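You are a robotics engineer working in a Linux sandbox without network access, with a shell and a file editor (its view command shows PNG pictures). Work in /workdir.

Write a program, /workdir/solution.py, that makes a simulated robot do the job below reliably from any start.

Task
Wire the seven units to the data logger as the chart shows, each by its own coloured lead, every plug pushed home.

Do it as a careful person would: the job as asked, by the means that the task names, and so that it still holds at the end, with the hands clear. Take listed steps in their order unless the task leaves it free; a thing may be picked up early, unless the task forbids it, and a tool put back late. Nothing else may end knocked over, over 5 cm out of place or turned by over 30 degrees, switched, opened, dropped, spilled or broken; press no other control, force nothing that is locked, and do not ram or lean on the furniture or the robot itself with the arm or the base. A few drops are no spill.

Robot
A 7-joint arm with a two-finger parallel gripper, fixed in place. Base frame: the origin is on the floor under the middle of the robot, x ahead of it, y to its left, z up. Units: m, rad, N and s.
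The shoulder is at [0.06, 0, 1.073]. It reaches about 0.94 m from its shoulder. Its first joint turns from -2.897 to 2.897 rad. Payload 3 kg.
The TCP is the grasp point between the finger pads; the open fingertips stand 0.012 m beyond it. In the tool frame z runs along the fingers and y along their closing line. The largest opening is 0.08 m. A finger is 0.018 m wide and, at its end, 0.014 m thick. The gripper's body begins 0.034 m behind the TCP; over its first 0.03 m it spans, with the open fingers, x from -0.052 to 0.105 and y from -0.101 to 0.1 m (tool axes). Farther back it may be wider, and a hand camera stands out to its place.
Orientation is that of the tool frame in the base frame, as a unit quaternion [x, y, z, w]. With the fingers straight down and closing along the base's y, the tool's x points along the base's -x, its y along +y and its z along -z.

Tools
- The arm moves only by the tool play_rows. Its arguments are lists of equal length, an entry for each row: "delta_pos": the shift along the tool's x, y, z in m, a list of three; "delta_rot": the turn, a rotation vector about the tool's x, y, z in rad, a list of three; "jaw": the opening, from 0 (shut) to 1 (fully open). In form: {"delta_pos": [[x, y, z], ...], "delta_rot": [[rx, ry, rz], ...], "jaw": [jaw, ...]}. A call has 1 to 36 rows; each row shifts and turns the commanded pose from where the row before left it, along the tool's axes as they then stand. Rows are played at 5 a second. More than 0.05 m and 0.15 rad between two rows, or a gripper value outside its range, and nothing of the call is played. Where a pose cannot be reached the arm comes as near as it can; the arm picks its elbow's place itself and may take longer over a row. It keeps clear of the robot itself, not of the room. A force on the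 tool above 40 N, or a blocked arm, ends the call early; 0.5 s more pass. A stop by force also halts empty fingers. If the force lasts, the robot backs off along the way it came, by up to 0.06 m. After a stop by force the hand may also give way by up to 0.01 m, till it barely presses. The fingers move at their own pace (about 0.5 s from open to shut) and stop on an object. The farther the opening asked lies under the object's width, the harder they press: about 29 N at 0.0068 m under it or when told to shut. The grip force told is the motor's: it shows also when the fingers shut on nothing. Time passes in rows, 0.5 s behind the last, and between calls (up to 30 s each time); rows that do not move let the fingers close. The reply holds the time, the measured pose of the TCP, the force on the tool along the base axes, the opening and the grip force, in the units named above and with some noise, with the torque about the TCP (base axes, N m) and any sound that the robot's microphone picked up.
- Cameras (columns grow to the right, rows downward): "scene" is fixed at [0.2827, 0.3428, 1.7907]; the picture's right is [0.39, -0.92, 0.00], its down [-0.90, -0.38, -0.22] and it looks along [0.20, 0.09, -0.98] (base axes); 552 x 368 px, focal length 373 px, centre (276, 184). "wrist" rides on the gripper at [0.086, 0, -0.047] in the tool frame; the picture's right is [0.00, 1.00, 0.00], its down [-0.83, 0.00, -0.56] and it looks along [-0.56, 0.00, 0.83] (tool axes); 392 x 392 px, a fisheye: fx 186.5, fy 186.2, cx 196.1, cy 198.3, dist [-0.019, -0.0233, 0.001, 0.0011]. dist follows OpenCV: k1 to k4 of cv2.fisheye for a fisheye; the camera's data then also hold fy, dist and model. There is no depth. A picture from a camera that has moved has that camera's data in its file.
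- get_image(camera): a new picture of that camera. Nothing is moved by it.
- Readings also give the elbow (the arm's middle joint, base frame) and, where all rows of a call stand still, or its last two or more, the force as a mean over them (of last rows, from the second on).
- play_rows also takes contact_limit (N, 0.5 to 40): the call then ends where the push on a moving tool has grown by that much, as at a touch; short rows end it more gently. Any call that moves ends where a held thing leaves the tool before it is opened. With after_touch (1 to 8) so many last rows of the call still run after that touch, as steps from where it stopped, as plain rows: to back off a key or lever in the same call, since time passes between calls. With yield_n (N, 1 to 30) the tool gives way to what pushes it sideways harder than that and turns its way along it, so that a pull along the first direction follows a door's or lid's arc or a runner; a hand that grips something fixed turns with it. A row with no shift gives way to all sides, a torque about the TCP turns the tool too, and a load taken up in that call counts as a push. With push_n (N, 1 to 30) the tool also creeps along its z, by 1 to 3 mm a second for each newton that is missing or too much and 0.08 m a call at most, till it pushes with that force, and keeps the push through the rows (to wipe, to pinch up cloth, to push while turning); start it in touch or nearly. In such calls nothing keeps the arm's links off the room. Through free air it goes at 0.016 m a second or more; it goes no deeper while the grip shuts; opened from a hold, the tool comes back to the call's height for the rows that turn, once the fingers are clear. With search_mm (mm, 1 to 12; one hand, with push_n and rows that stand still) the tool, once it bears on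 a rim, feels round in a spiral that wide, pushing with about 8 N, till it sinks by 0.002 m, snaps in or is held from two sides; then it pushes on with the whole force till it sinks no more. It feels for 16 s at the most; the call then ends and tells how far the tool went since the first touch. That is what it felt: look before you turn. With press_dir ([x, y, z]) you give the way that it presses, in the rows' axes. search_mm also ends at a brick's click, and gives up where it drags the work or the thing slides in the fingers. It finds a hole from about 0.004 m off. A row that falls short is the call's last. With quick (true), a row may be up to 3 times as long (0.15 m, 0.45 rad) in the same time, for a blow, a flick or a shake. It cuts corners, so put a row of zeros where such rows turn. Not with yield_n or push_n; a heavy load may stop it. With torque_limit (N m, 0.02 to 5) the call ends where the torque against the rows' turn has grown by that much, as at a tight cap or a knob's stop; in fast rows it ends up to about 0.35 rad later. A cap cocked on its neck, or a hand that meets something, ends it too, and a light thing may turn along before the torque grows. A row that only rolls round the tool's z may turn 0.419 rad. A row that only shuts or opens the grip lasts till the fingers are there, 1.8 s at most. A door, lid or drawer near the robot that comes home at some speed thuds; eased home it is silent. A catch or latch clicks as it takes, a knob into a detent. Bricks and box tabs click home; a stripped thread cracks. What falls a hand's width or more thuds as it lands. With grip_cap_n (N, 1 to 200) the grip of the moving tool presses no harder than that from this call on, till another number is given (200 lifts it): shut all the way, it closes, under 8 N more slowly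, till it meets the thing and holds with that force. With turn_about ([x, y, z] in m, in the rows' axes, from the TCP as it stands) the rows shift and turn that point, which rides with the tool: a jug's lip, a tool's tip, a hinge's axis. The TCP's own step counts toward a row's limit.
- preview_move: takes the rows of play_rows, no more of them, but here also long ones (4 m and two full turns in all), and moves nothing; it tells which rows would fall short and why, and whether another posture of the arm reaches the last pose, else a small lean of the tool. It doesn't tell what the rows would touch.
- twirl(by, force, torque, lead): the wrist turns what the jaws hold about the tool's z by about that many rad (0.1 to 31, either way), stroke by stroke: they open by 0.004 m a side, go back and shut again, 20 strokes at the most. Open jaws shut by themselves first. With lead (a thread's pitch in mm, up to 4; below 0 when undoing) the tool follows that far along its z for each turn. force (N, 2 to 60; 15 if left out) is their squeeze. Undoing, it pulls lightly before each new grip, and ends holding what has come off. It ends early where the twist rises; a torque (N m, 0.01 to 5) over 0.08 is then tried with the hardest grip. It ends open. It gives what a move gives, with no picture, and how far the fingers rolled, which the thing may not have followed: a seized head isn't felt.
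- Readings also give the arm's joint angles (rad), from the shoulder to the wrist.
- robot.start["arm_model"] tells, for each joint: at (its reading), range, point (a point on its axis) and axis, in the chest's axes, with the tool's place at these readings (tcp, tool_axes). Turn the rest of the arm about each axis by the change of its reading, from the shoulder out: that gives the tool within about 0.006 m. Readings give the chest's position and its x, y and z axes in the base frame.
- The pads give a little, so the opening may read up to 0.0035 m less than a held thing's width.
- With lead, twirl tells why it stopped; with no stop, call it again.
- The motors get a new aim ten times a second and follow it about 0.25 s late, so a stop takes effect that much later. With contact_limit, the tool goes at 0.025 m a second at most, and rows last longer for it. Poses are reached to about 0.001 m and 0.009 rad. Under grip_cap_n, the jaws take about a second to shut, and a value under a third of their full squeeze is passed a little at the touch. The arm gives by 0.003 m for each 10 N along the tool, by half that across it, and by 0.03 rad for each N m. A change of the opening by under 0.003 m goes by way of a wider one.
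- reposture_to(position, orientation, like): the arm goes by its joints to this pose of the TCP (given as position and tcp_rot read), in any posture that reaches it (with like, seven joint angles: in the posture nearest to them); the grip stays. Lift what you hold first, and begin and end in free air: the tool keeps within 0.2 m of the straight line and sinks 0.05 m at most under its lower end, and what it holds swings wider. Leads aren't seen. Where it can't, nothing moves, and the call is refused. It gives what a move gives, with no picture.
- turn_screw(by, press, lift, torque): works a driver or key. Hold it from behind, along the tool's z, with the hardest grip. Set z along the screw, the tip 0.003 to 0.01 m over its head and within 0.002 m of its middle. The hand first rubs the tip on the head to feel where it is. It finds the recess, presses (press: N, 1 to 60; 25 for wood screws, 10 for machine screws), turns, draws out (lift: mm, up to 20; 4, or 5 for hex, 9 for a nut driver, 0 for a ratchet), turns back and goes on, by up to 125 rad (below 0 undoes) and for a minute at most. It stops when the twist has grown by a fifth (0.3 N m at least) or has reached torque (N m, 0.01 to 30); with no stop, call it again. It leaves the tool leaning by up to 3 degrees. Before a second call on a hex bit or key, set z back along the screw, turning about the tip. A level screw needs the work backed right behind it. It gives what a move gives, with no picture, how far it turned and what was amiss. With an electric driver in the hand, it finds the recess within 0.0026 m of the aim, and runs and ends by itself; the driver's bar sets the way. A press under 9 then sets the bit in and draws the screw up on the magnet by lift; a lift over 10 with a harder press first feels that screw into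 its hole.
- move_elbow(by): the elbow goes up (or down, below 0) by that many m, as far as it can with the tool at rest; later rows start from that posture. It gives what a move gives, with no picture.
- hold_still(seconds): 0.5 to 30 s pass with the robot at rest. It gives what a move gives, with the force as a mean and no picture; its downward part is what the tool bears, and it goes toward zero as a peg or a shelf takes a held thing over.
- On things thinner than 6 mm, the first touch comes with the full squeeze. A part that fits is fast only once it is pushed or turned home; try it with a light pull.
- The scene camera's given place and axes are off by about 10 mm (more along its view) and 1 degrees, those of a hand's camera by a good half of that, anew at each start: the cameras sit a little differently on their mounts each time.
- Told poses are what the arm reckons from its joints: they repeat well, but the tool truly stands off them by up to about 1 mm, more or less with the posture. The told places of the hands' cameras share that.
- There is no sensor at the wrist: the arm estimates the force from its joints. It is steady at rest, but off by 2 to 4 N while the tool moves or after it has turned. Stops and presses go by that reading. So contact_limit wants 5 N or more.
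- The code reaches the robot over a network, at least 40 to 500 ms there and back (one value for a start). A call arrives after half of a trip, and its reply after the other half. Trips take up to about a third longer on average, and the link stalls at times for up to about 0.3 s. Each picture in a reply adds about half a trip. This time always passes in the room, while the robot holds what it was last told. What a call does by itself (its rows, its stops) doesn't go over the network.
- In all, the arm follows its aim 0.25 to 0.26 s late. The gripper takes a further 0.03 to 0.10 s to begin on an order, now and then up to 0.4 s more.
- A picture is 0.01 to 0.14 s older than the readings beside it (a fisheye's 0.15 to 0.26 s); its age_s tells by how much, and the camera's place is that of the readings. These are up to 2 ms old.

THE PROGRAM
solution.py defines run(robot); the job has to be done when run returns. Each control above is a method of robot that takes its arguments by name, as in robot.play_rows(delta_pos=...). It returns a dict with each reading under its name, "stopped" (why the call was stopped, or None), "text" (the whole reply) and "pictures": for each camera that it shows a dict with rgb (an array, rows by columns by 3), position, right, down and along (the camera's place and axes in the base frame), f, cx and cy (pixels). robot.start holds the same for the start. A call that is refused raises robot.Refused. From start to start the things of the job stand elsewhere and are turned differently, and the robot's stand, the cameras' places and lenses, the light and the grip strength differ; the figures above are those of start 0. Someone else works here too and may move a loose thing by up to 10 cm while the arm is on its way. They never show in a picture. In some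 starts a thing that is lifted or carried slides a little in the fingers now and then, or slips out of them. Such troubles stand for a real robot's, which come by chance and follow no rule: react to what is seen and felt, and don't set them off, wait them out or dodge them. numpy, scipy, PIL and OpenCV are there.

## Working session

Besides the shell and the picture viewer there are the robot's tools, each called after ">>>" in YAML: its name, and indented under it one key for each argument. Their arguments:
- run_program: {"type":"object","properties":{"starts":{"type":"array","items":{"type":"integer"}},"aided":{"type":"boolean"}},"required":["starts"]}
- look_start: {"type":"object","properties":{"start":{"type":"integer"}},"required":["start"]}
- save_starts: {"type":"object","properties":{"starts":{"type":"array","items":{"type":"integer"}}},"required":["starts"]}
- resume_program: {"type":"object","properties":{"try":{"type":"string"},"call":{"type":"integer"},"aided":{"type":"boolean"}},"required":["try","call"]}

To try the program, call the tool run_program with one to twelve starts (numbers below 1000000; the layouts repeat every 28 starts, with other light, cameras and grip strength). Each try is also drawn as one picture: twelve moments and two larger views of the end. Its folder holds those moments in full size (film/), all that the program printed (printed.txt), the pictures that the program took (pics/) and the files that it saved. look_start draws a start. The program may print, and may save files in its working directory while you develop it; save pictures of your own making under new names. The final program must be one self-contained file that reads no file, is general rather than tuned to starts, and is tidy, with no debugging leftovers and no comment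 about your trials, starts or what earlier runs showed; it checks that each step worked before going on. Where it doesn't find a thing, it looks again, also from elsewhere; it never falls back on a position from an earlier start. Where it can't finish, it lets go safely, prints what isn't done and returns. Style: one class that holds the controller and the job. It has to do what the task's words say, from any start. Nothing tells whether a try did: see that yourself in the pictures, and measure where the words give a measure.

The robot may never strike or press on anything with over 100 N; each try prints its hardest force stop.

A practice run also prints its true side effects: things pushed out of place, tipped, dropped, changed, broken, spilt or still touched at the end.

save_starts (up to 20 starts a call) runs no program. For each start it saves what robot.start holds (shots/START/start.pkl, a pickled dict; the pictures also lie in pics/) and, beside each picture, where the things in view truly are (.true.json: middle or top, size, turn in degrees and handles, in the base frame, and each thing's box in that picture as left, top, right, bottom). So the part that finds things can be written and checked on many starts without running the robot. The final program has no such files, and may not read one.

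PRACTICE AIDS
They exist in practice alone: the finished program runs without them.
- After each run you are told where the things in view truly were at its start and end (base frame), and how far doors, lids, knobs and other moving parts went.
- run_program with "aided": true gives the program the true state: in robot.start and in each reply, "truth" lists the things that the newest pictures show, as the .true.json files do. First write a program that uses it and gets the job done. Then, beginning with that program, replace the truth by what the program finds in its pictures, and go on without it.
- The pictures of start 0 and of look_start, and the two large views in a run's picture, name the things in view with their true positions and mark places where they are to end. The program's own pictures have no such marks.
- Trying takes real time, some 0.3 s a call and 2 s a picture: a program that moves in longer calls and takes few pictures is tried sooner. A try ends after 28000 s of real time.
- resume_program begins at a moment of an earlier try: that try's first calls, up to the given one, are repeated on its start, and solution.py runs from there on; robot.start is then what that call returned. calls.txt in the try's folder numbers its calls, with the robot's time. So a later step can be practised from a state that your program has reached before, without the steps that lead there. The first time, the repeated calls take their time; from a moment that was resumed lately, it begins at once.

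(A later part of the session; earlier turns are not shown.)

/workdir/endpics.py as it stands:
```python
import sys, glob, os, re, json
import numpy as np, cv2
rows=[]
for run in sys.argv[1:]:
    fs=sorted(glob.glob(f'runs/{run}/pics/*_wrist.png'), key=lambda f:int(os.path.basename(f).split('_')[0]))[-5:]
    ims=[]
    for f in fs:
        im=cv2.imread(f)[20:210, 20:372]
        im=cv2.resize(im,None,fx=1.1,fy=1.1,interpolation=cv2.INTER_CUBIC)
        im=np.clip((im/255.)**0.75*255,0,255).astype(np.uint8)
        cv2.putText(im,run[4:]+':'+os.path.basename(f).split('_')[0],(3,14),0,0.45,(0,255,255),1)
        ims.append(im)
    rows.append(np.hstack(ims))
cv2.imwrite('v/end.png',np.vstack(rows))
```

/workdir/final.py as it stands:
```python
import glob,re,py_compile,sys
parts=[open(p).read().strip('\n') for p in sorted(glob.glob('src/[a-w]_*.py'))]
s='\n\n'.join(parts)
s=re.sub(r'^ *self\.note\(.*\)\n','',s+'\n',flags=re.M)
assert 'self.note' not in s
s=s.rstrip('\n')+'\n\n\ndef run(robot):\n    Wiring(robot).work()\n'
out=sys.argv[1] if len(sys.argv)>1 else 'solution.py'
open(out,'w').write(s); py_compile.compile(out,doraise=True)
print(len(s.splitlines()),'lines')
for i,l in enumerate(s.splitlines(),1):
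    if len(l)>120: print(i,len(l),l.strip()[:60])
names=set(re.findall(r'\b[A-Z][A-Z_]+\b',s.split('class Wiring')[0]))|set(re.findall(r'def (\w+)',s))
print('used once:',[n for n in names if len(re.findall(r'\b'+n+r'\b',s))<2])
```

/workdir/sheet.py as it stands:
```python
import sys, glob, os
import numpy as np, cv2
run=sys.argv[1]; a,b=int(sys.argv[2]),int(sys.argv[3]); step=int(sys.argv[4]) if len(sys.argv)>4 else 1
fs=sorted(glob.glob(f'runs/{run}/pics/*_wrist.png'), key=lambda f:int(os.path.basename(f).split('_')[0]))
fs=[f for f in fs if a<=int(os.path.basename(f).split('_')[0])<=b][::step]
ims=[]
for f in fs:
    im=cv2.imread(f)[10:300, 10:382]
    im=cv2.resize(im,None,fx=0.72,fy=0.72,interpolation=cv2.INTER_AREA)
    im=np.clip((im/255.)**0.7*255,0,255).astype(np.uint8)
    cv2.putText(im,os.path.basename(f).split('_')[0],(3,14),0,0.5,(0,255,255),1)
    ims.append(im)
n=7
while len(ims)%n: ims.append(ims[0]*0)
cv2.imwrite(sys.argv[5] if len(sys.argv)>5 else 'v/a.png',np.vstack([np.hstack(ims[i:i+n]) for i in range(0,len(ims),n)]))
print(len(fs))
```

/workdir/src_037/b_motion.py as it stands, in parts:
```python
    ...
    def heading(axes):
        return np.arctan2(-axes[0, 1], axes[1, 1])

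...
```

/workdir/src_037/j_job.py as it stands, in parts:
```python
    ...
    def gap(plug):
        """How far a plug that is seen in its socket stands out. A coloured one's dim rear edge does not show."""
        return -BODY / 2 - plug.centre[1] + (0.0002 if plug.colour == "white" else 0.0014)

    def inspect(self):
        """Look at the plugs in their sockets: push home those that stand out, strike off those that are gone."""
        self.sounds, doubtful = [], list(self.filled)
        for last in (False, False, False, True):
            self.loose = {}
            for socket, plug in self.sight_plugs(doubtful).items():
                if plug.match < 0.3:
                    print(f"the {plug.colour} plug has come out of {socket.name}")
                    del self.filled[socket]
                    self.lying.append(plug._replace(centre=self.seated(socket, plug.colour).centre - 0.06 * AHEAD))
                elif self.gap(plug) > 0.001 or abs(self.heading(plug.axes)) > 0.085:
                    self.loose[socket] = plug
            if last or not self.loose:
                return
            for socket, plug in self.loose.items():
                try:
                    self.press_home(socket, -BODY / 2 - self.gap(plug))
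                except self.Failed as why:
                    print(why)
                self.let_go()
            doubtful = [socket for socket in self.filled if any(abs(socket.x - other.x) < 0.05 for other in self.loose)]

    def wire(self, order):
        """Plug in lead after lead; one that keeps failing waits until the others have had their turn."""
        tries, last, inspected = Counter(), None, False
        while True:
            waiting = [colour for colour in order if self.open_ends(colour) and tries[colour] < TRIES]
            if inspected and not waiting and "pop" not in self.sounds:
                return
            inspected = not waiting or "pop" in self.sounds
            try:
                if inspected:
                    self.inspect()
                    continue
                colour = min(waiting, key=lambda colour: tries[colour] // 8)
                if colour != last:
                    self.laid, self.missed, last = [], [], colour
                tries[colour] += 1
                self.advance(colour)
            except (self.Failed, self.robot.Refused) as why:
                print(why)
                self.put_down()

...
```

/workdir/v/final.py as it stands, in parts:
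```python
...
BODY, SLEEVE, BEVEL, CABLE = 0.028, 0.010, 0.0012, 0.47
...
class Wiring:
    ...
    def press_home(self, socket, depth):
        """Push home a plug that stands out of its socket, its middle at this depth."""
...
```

View /workdir/v/a.png

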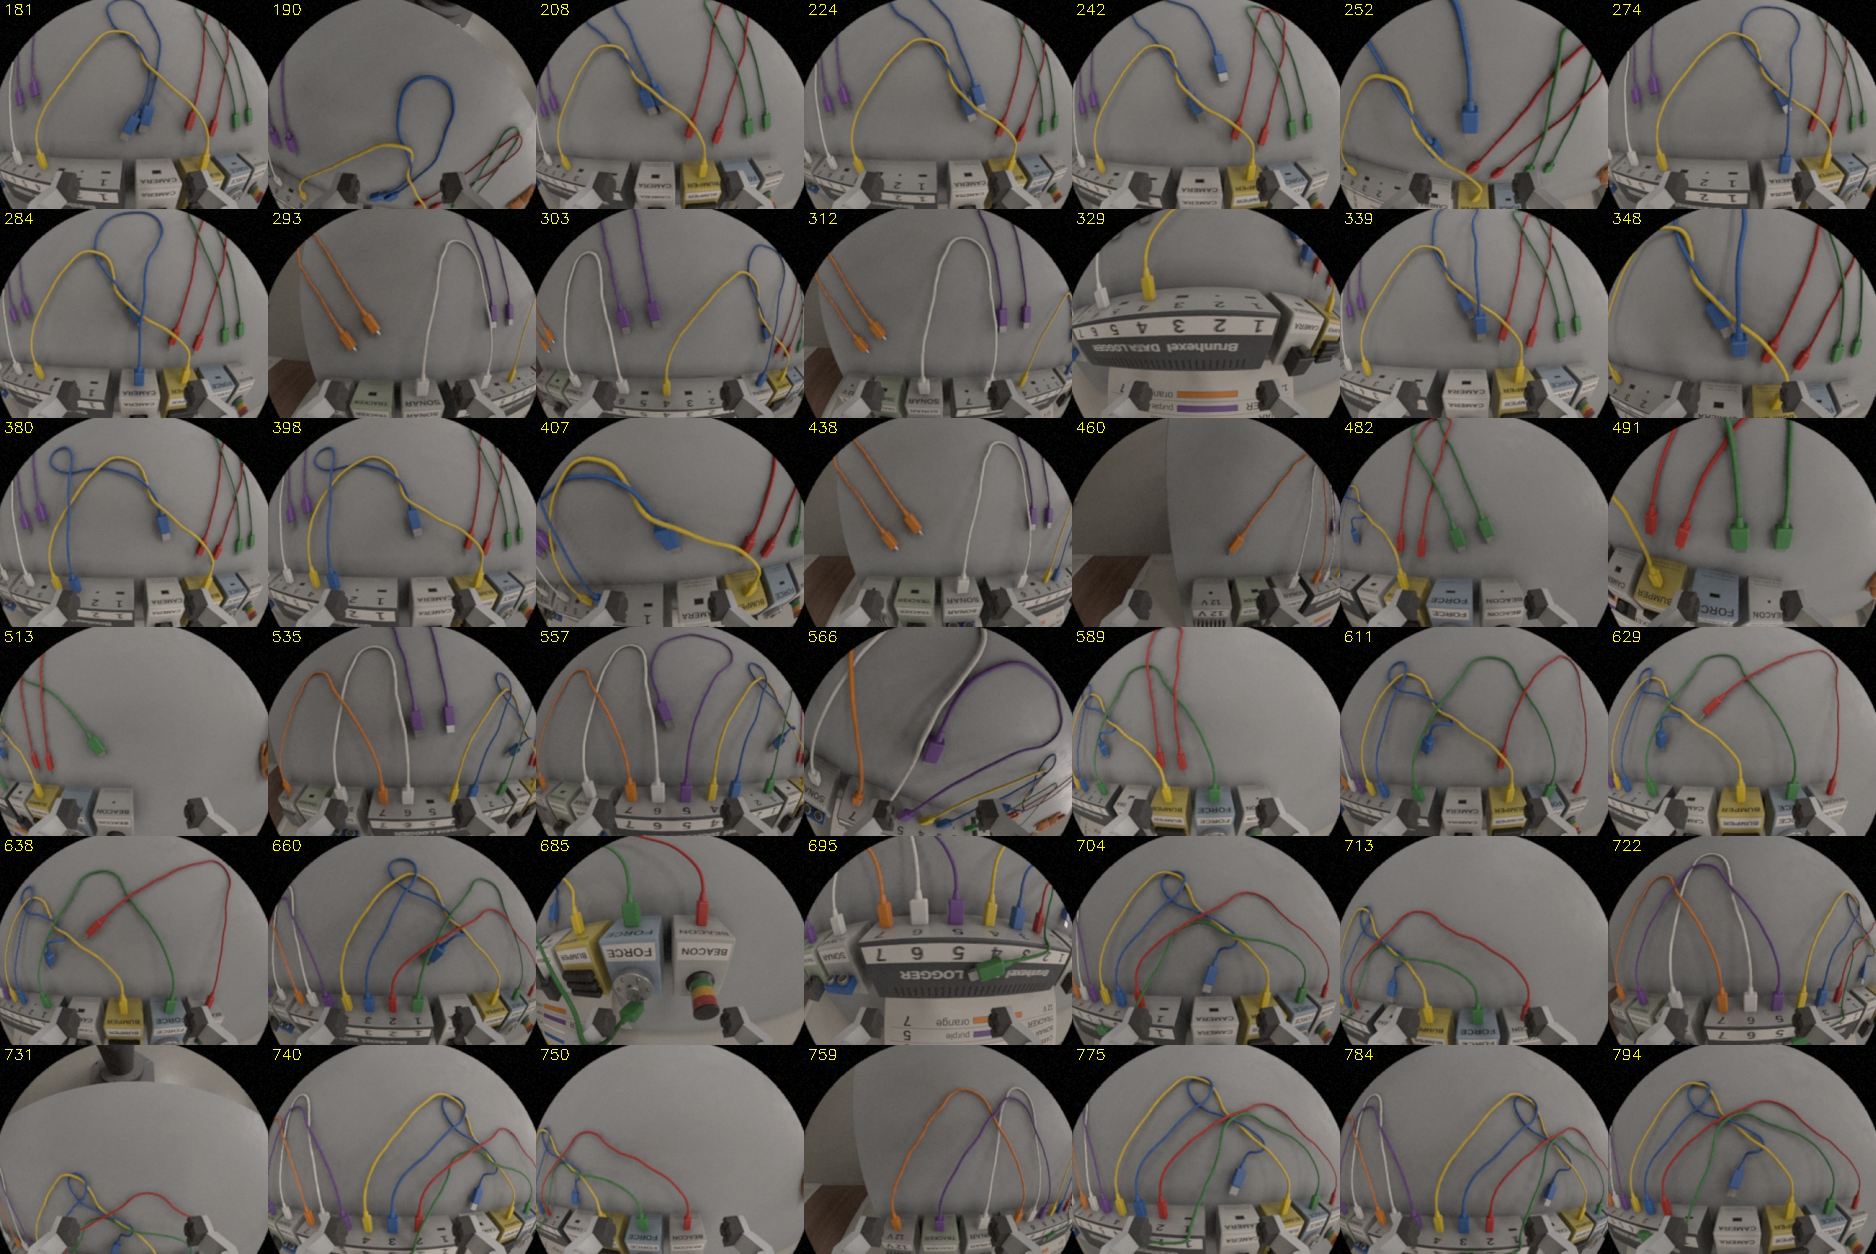

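View /workdir/v/b.png

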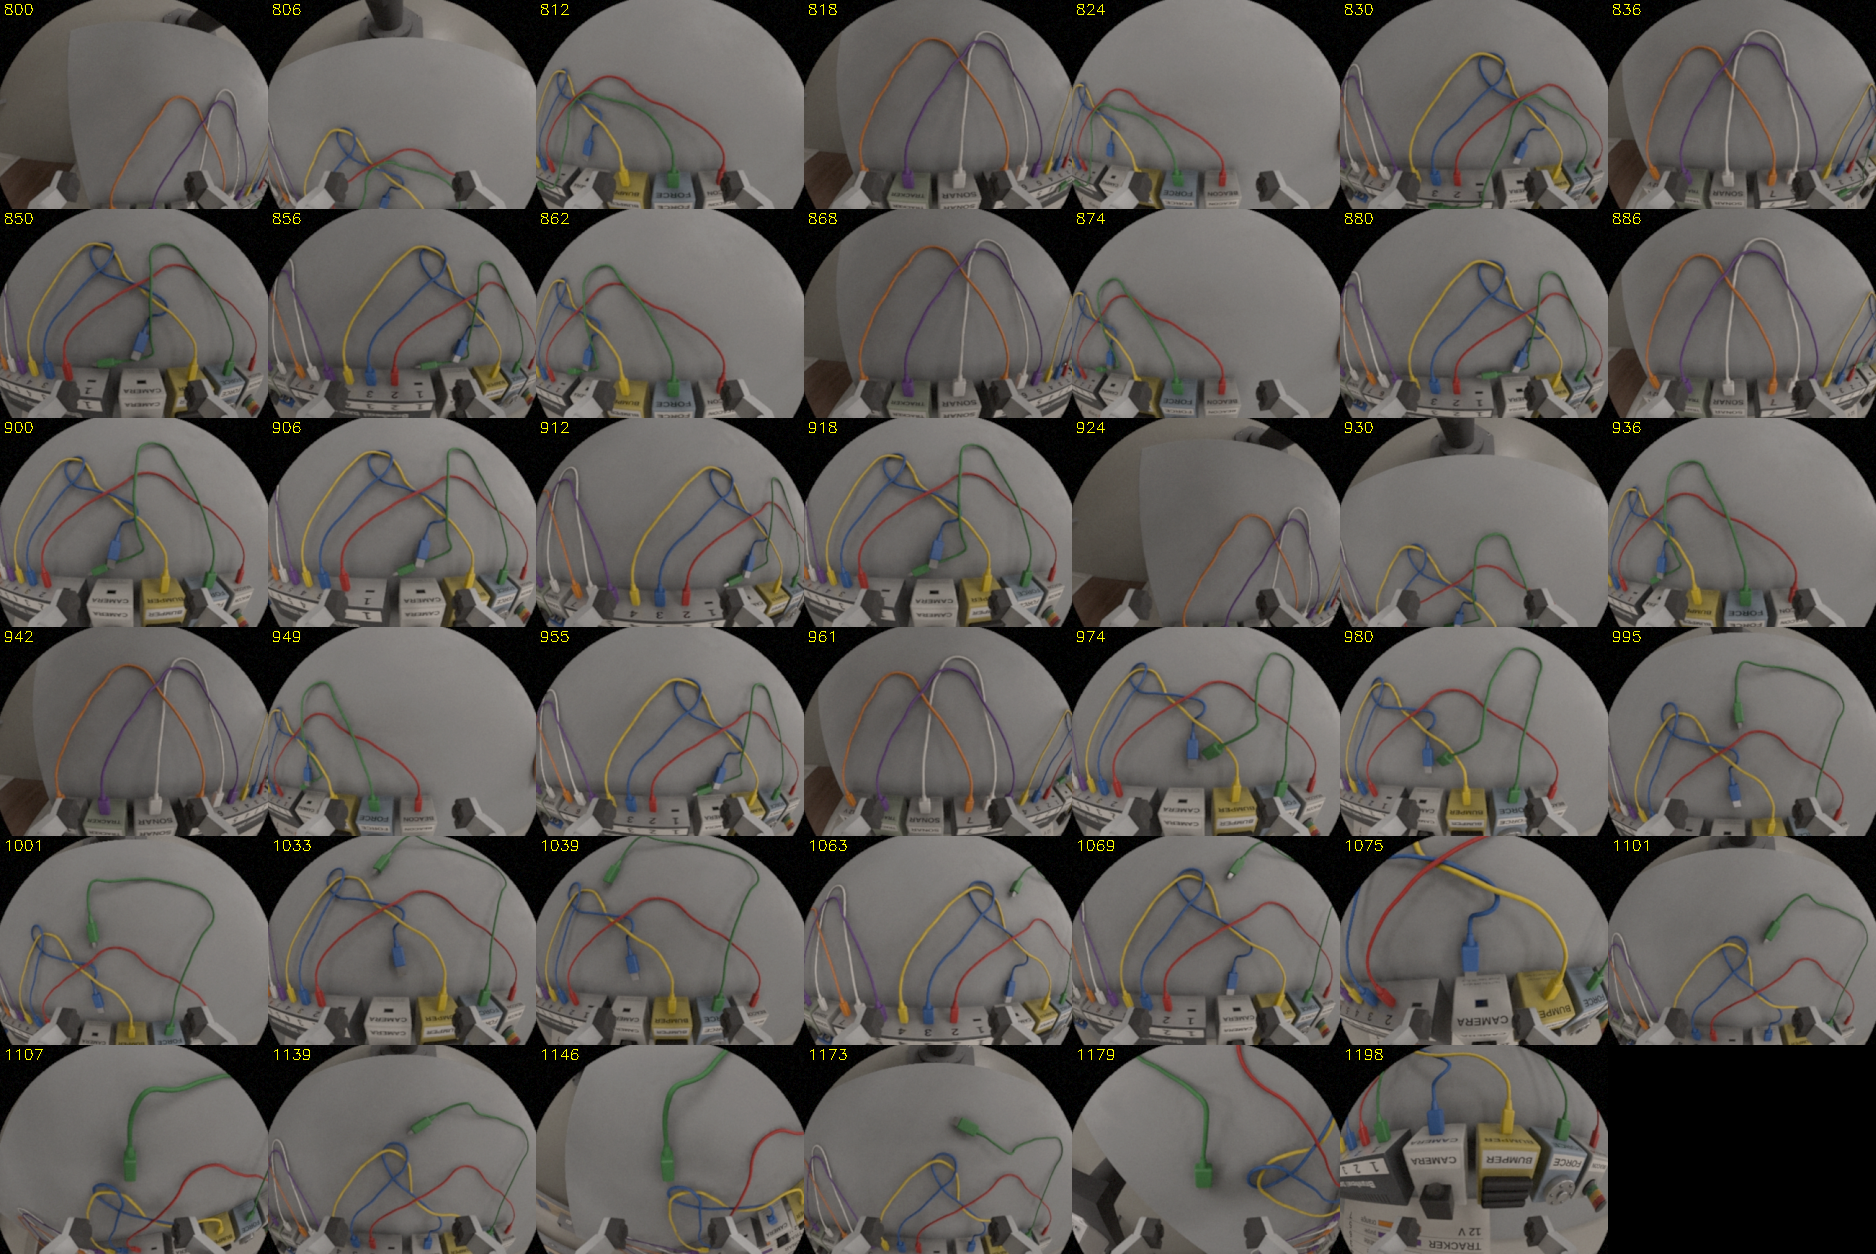

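```bash
cd /workdir && python3 - <<'EOF'
import glob,os,json
fs=sorted(glob.glob('runs/039_start103/pics/*_wrist.png'), key=lambda f:int(os.path.basename(f).split('_')[0]))
print(len(fs),[os.path.basename(f).split('_')[0] for f in fs])
EOF
python3 sheet.py 039_start103 380 800 2 v/a.png; python3 endpics.py 039_start110 039_start111 039_start103 039_start91 039_start90 039_start89
```

```text
155 ['000', '003', '006', '008', '011', '013', '016', '018', '021', '024', '027', '031', '035', '039', '043', '046', '050', '053', '057', '060', '069', '073', '076', '080', '099', '103', '106', '110', '127', '131', '134', '138', '155', '158', '162', '165', '182', '185', '188', '192', '208', '211', '215', '218', '235', '238', '241', '244', '261', '264', '267', '270', '287', '290', '293', '296', '312', '315', '319', '321', '334', '337', '340', '342', '351', '355', '358', '360', '369', '372', '376', '379', '382', '385', '387', '392', '395', '399', '402', '405', '407', '416', '419', '423', '426', '428', '437', '440', '443', '446', '449', '460', '463', '466', '469', '485', '488', '491', '493', '505', '508', '511', '513', '525', '528', '531', '534', '551', '554', '557', '560', '579', '582', '585', '589', '605', '608', '611', '613', '622', '625', '628', '630', '641', '644', '647', '649', '660', '663', '666', '668', '681', '684', '687', '690', '693', '695', '707', '711', '714', '717', '720', '735', '738', '741', '744', '765', '768', '771', '774', '777', '800', '803', '816', '830']
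40
```

View /workdir/v/a.png

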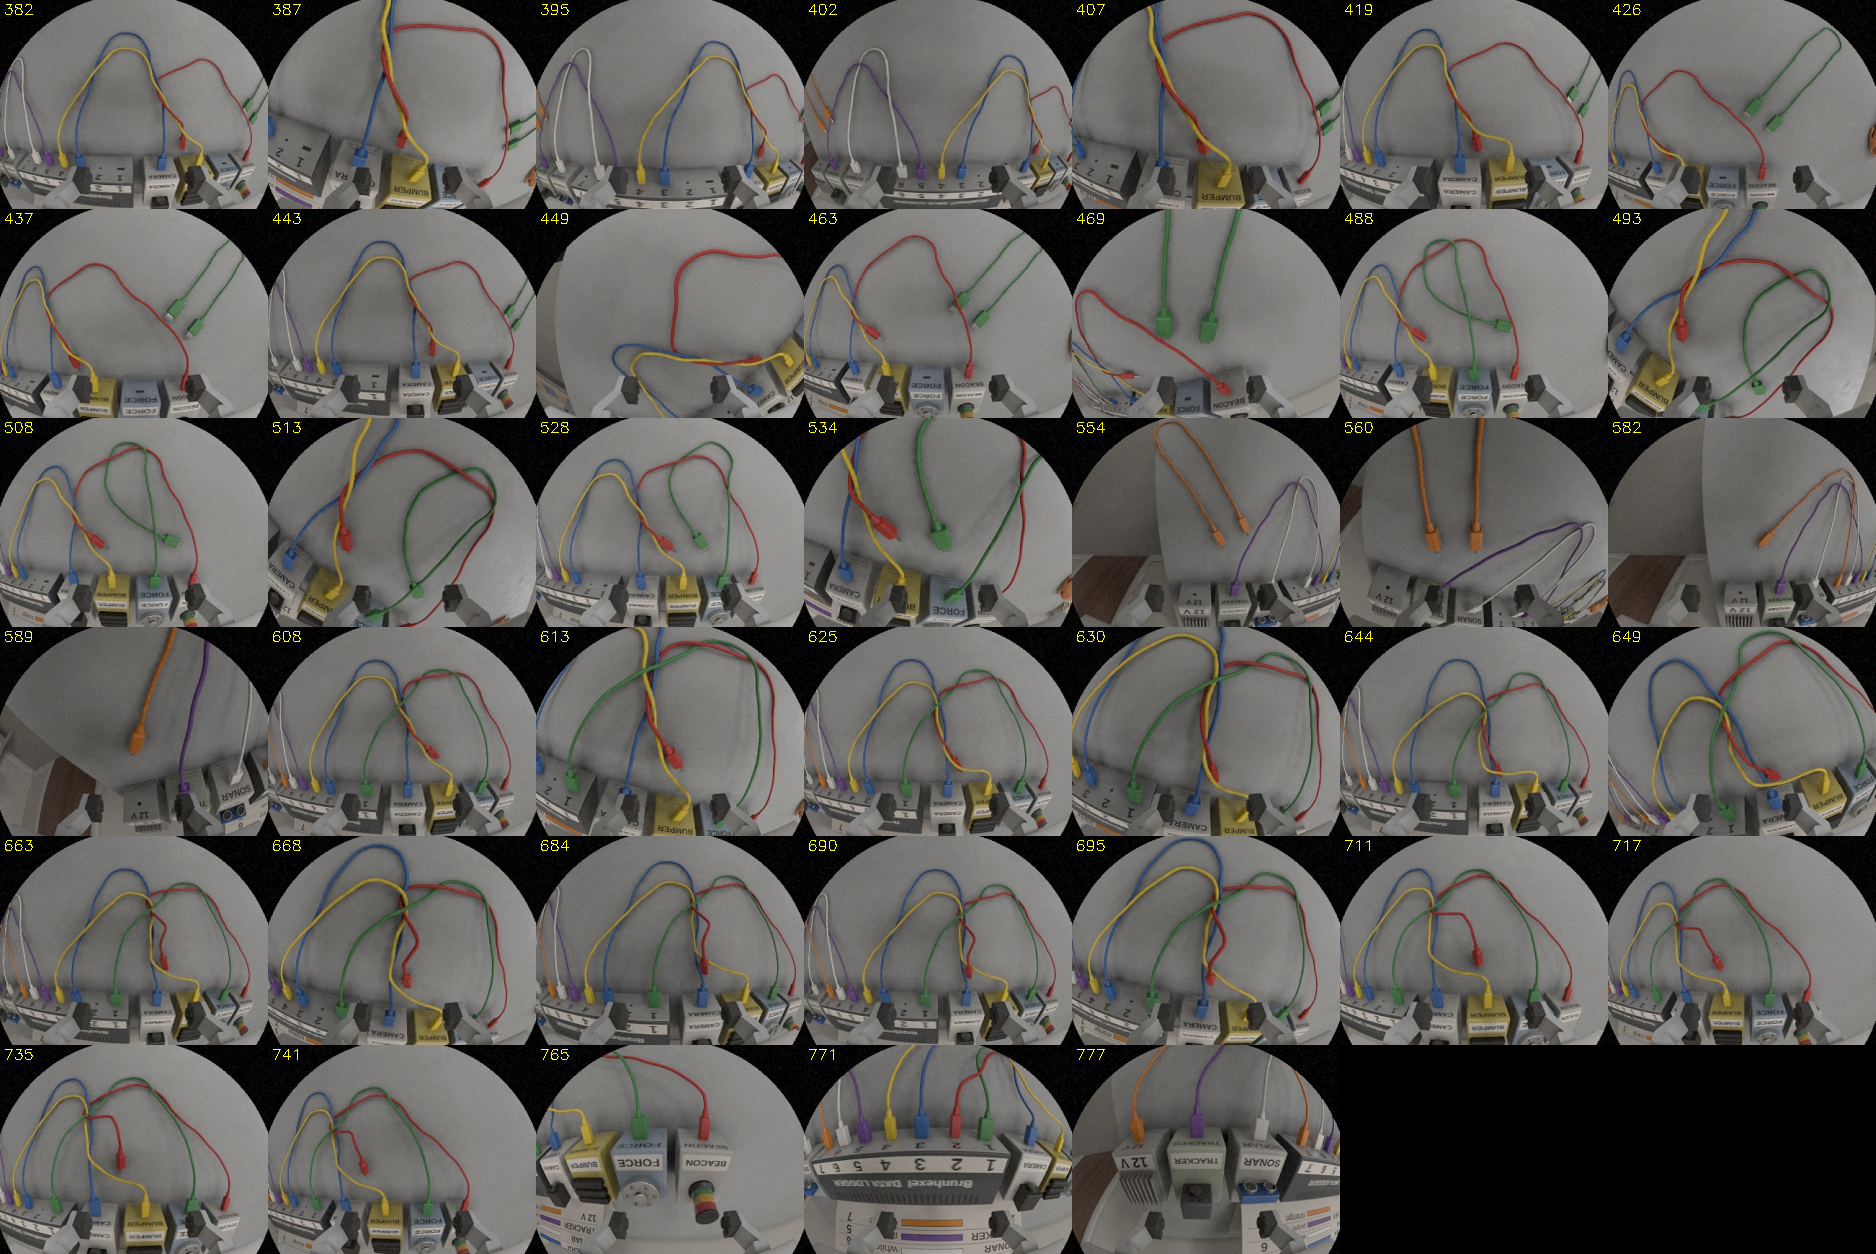

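```bash
cd /workdir && python3 - <<'EOF'
p='src/j_job.py'
s=open(p).read()
i=s.index('    def inspect(self):'); j=s.index('    def wire(self')
print(s[i:j])
s=s.replace("""        self.sounds, doubtful = [], list(self.filled)
""","""        self.sounds, doubtful, pushed = [], list(self.filled), set()
""")
s=s.replace("""                elif self.gap(plug) > 0.001 or abs(self.heading(plug.axes)) > 0.085:
""","""                elif max(self.gap(plug) / 0.001, abs(self.heading(plug.axes)) / 0.085) > (2.5 if socket in pushed else 1):
""")
open(p+'.try','w').write(s)
EOF
rm src/j_job.py.try
```

```text
    def inspect(self):
        """Look at the plugs in their sockets: push home those that stand out, strike off those that are gone."""
        self.sounds, doubtful = [], list(self.filled)
        for last in (False, False, False, True):
            self.loose = {}
            for socket, plug in self.sight_plugs(doubtful).items():
                if plug.match < 0.3:
                    print(f"the {plug.colour} plug has come out of {socket.name}")
                    del self.filled[socket]
                    self.lying.append(plug._replace(centre=self.seated(socket, plug.colour).centre - 0.06 * AHEAD))
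                elif self.gap(plug) > 0.001 or abs(self.heading(plug.axes)) > 0.085:
                    self.loose[socket] = plug
            if last or not self.loose:
                return
            for socket, plug in self.loose.items():
                try:
                    self.press_home(socket, -BODY / 2 - self.gap(plug))
                except self.Failed as why:
                    print(why)
                self.let_go()
            doubtful = [socket for socket in self.filled if any(abs(socket.x - other.x) < 0.05 for other in self.loose)]
```

View /workdir/v/end.png

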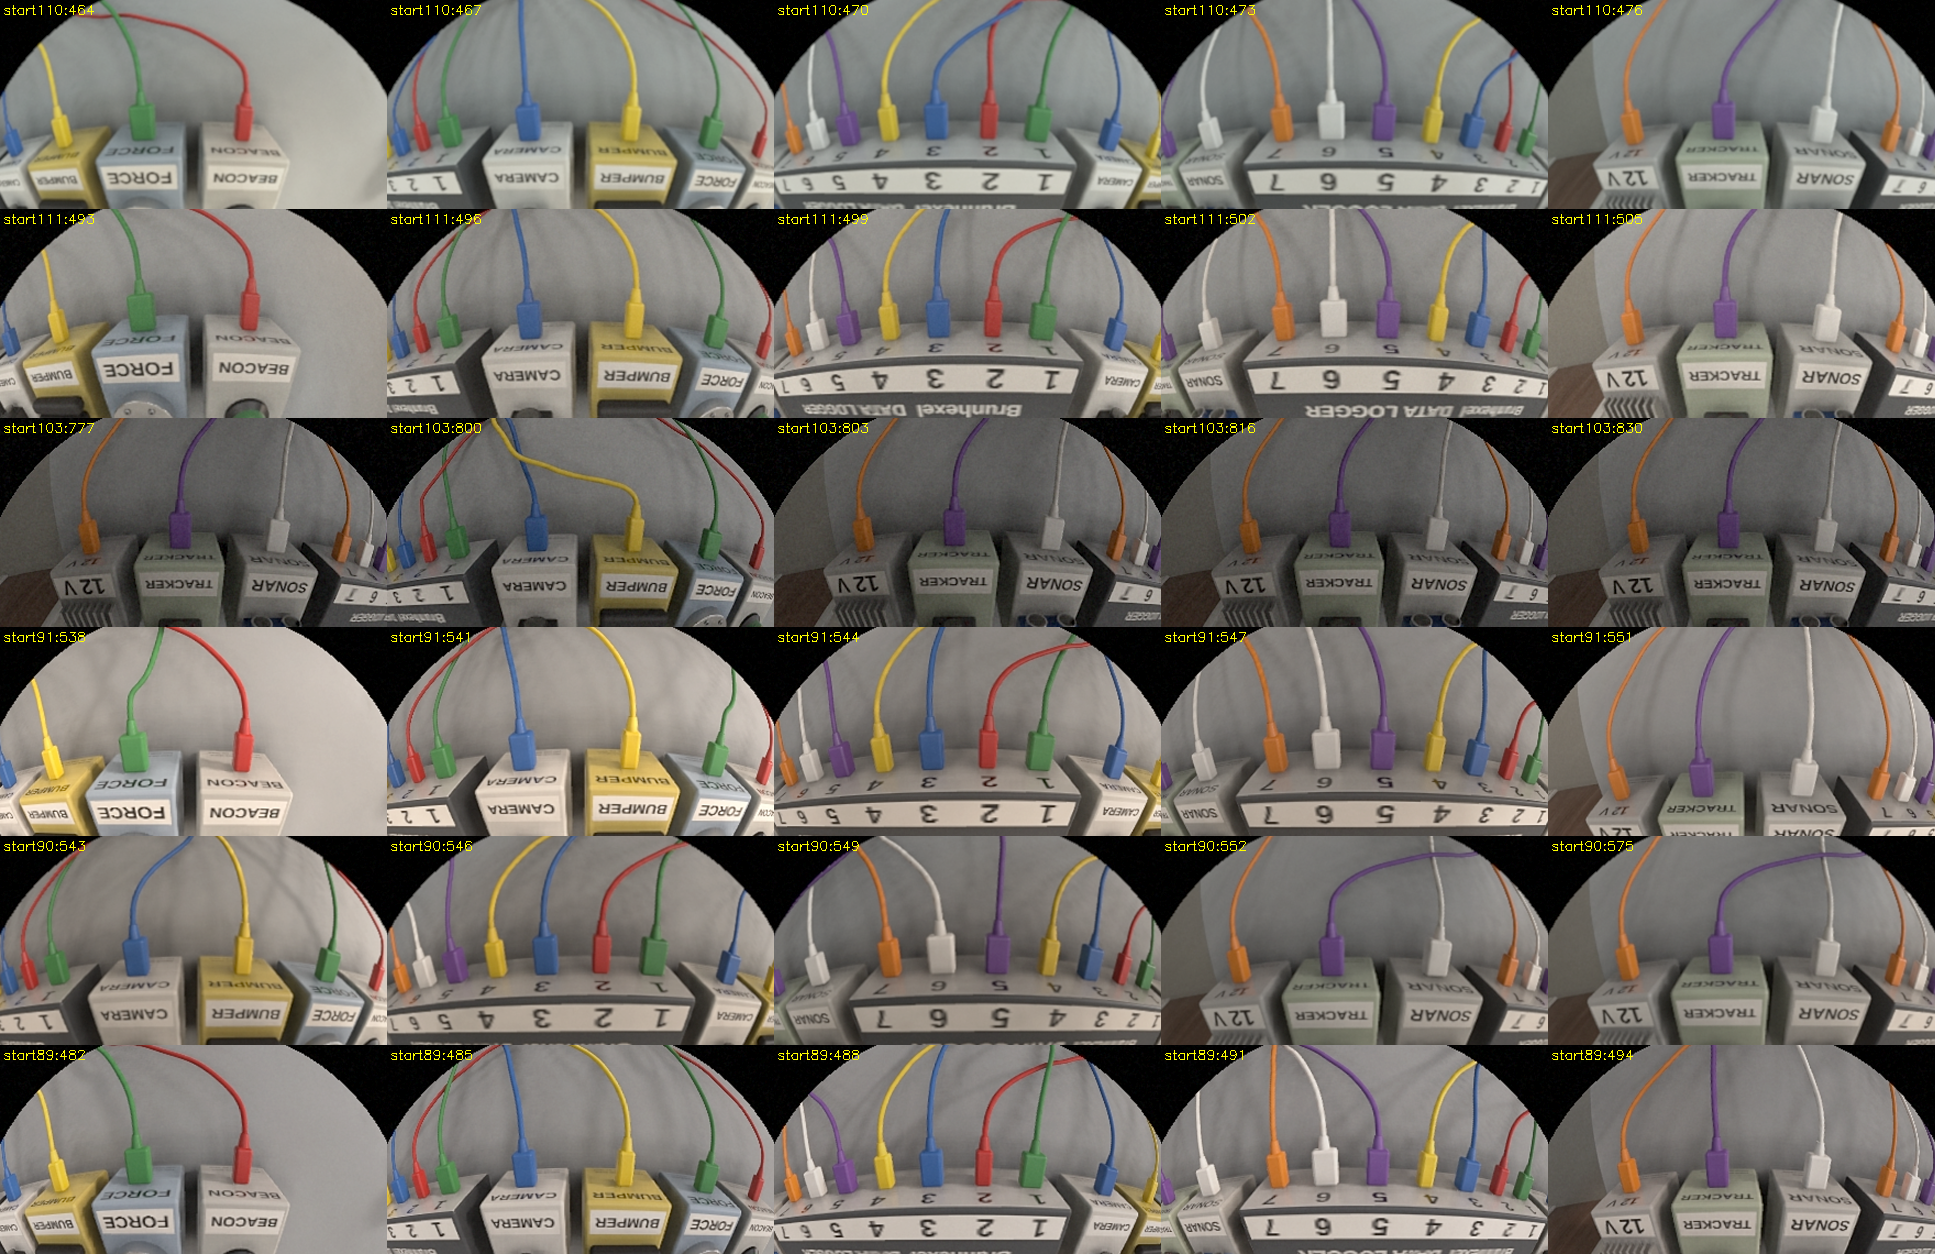

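```bash
cd /workdir && for f in runs/0[23]*/dev.txt; do if grep -q "HEARD.*pop" $f; then echo "== $f"; grep -n "HEARD\|has come out\|found no plug\|Not done" $f | cut -c1-150; fi; done
```

```text
== runs/030_start20/dev.txt
42:   [282] HEARD ['heard: pop']
48:the yellow plug has come out of port 4
== runs/030_start21/dev.txt
55:   [319] HEARD ['heard: pop']
63:the blue plug has come out of port 3
== runs/037_start43/dev.txt
82:   [439] HEARD ['heard: pop']
96:the purple plug has come out of port 5
```

```bash
cd /workdir && python3 - <<'EOF'
p='src/j_job.py'
s=open(p).read()
s=s.replace('''    def inspect(self):
''','''    def stands_out(self, plug, pushed):
        """Whether a plug looks not home. One that was just pushed to its stop is allowed the picture's whole error."""
        gap, skew = (0.0025, 0.12) if pushed else (0.001, 0.085)
        return self.gap(plug) > gap or abs(self.heading(plug.axes)) > skew

    def inspect(self):
''')
s=s.replace("self.sounds, doubtful = [], list(self.filled)","self.sounds, doubtful, pushed = [], list(self.filled), set()")
s=s.replace("elif self.gap(plug) > 0.001 or abs(self.heading(plug.axes)) > 0.085:","elif self.stands_out(plug, socket in pushed):")
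s=s.replace("""                    self.press_home(socket, -BODY / 2 - self.gap(plug))
""","""                    self.press_home(socket, -BODY / 2 - self.gap(plug))
                    pushed.add(socket)
""")
open(p,'w').write(s)
EOF
python3 final.py; diff sol_038.py solution.py
```

```text
1439 lines
used once: ['SONAR', 'FORCE', 'TRACKER', 'BEACON', '__init__', 'BUMPER']
1368a1369,1373
>     def stands_out(self, plug, pushed):
>         """Whether a plug looks not home. One that was just pushed to its stop is allowed the picture's whole error."""
>         gap, skew = (0.0025, 0.12) if pushed else (0.001, 0.085)
>         return self.gap(plug) > gap or abs(self.heading(plug.axes)) > skew
> 
1371c1376
<         self.sounds, doubtful = [], list(self.filled)
---
>         self.sounds, doubtful, pushed = [], list(self.filled), set()
1379c1384
<                 elif self.gap(plug) > 0.001 or abs(self.heading(plug.axes)) > 0.085:
---
>                 elif self.stands_out(plug, socket in pushed):
1385a1391
>                     pushed.add(socket)
```

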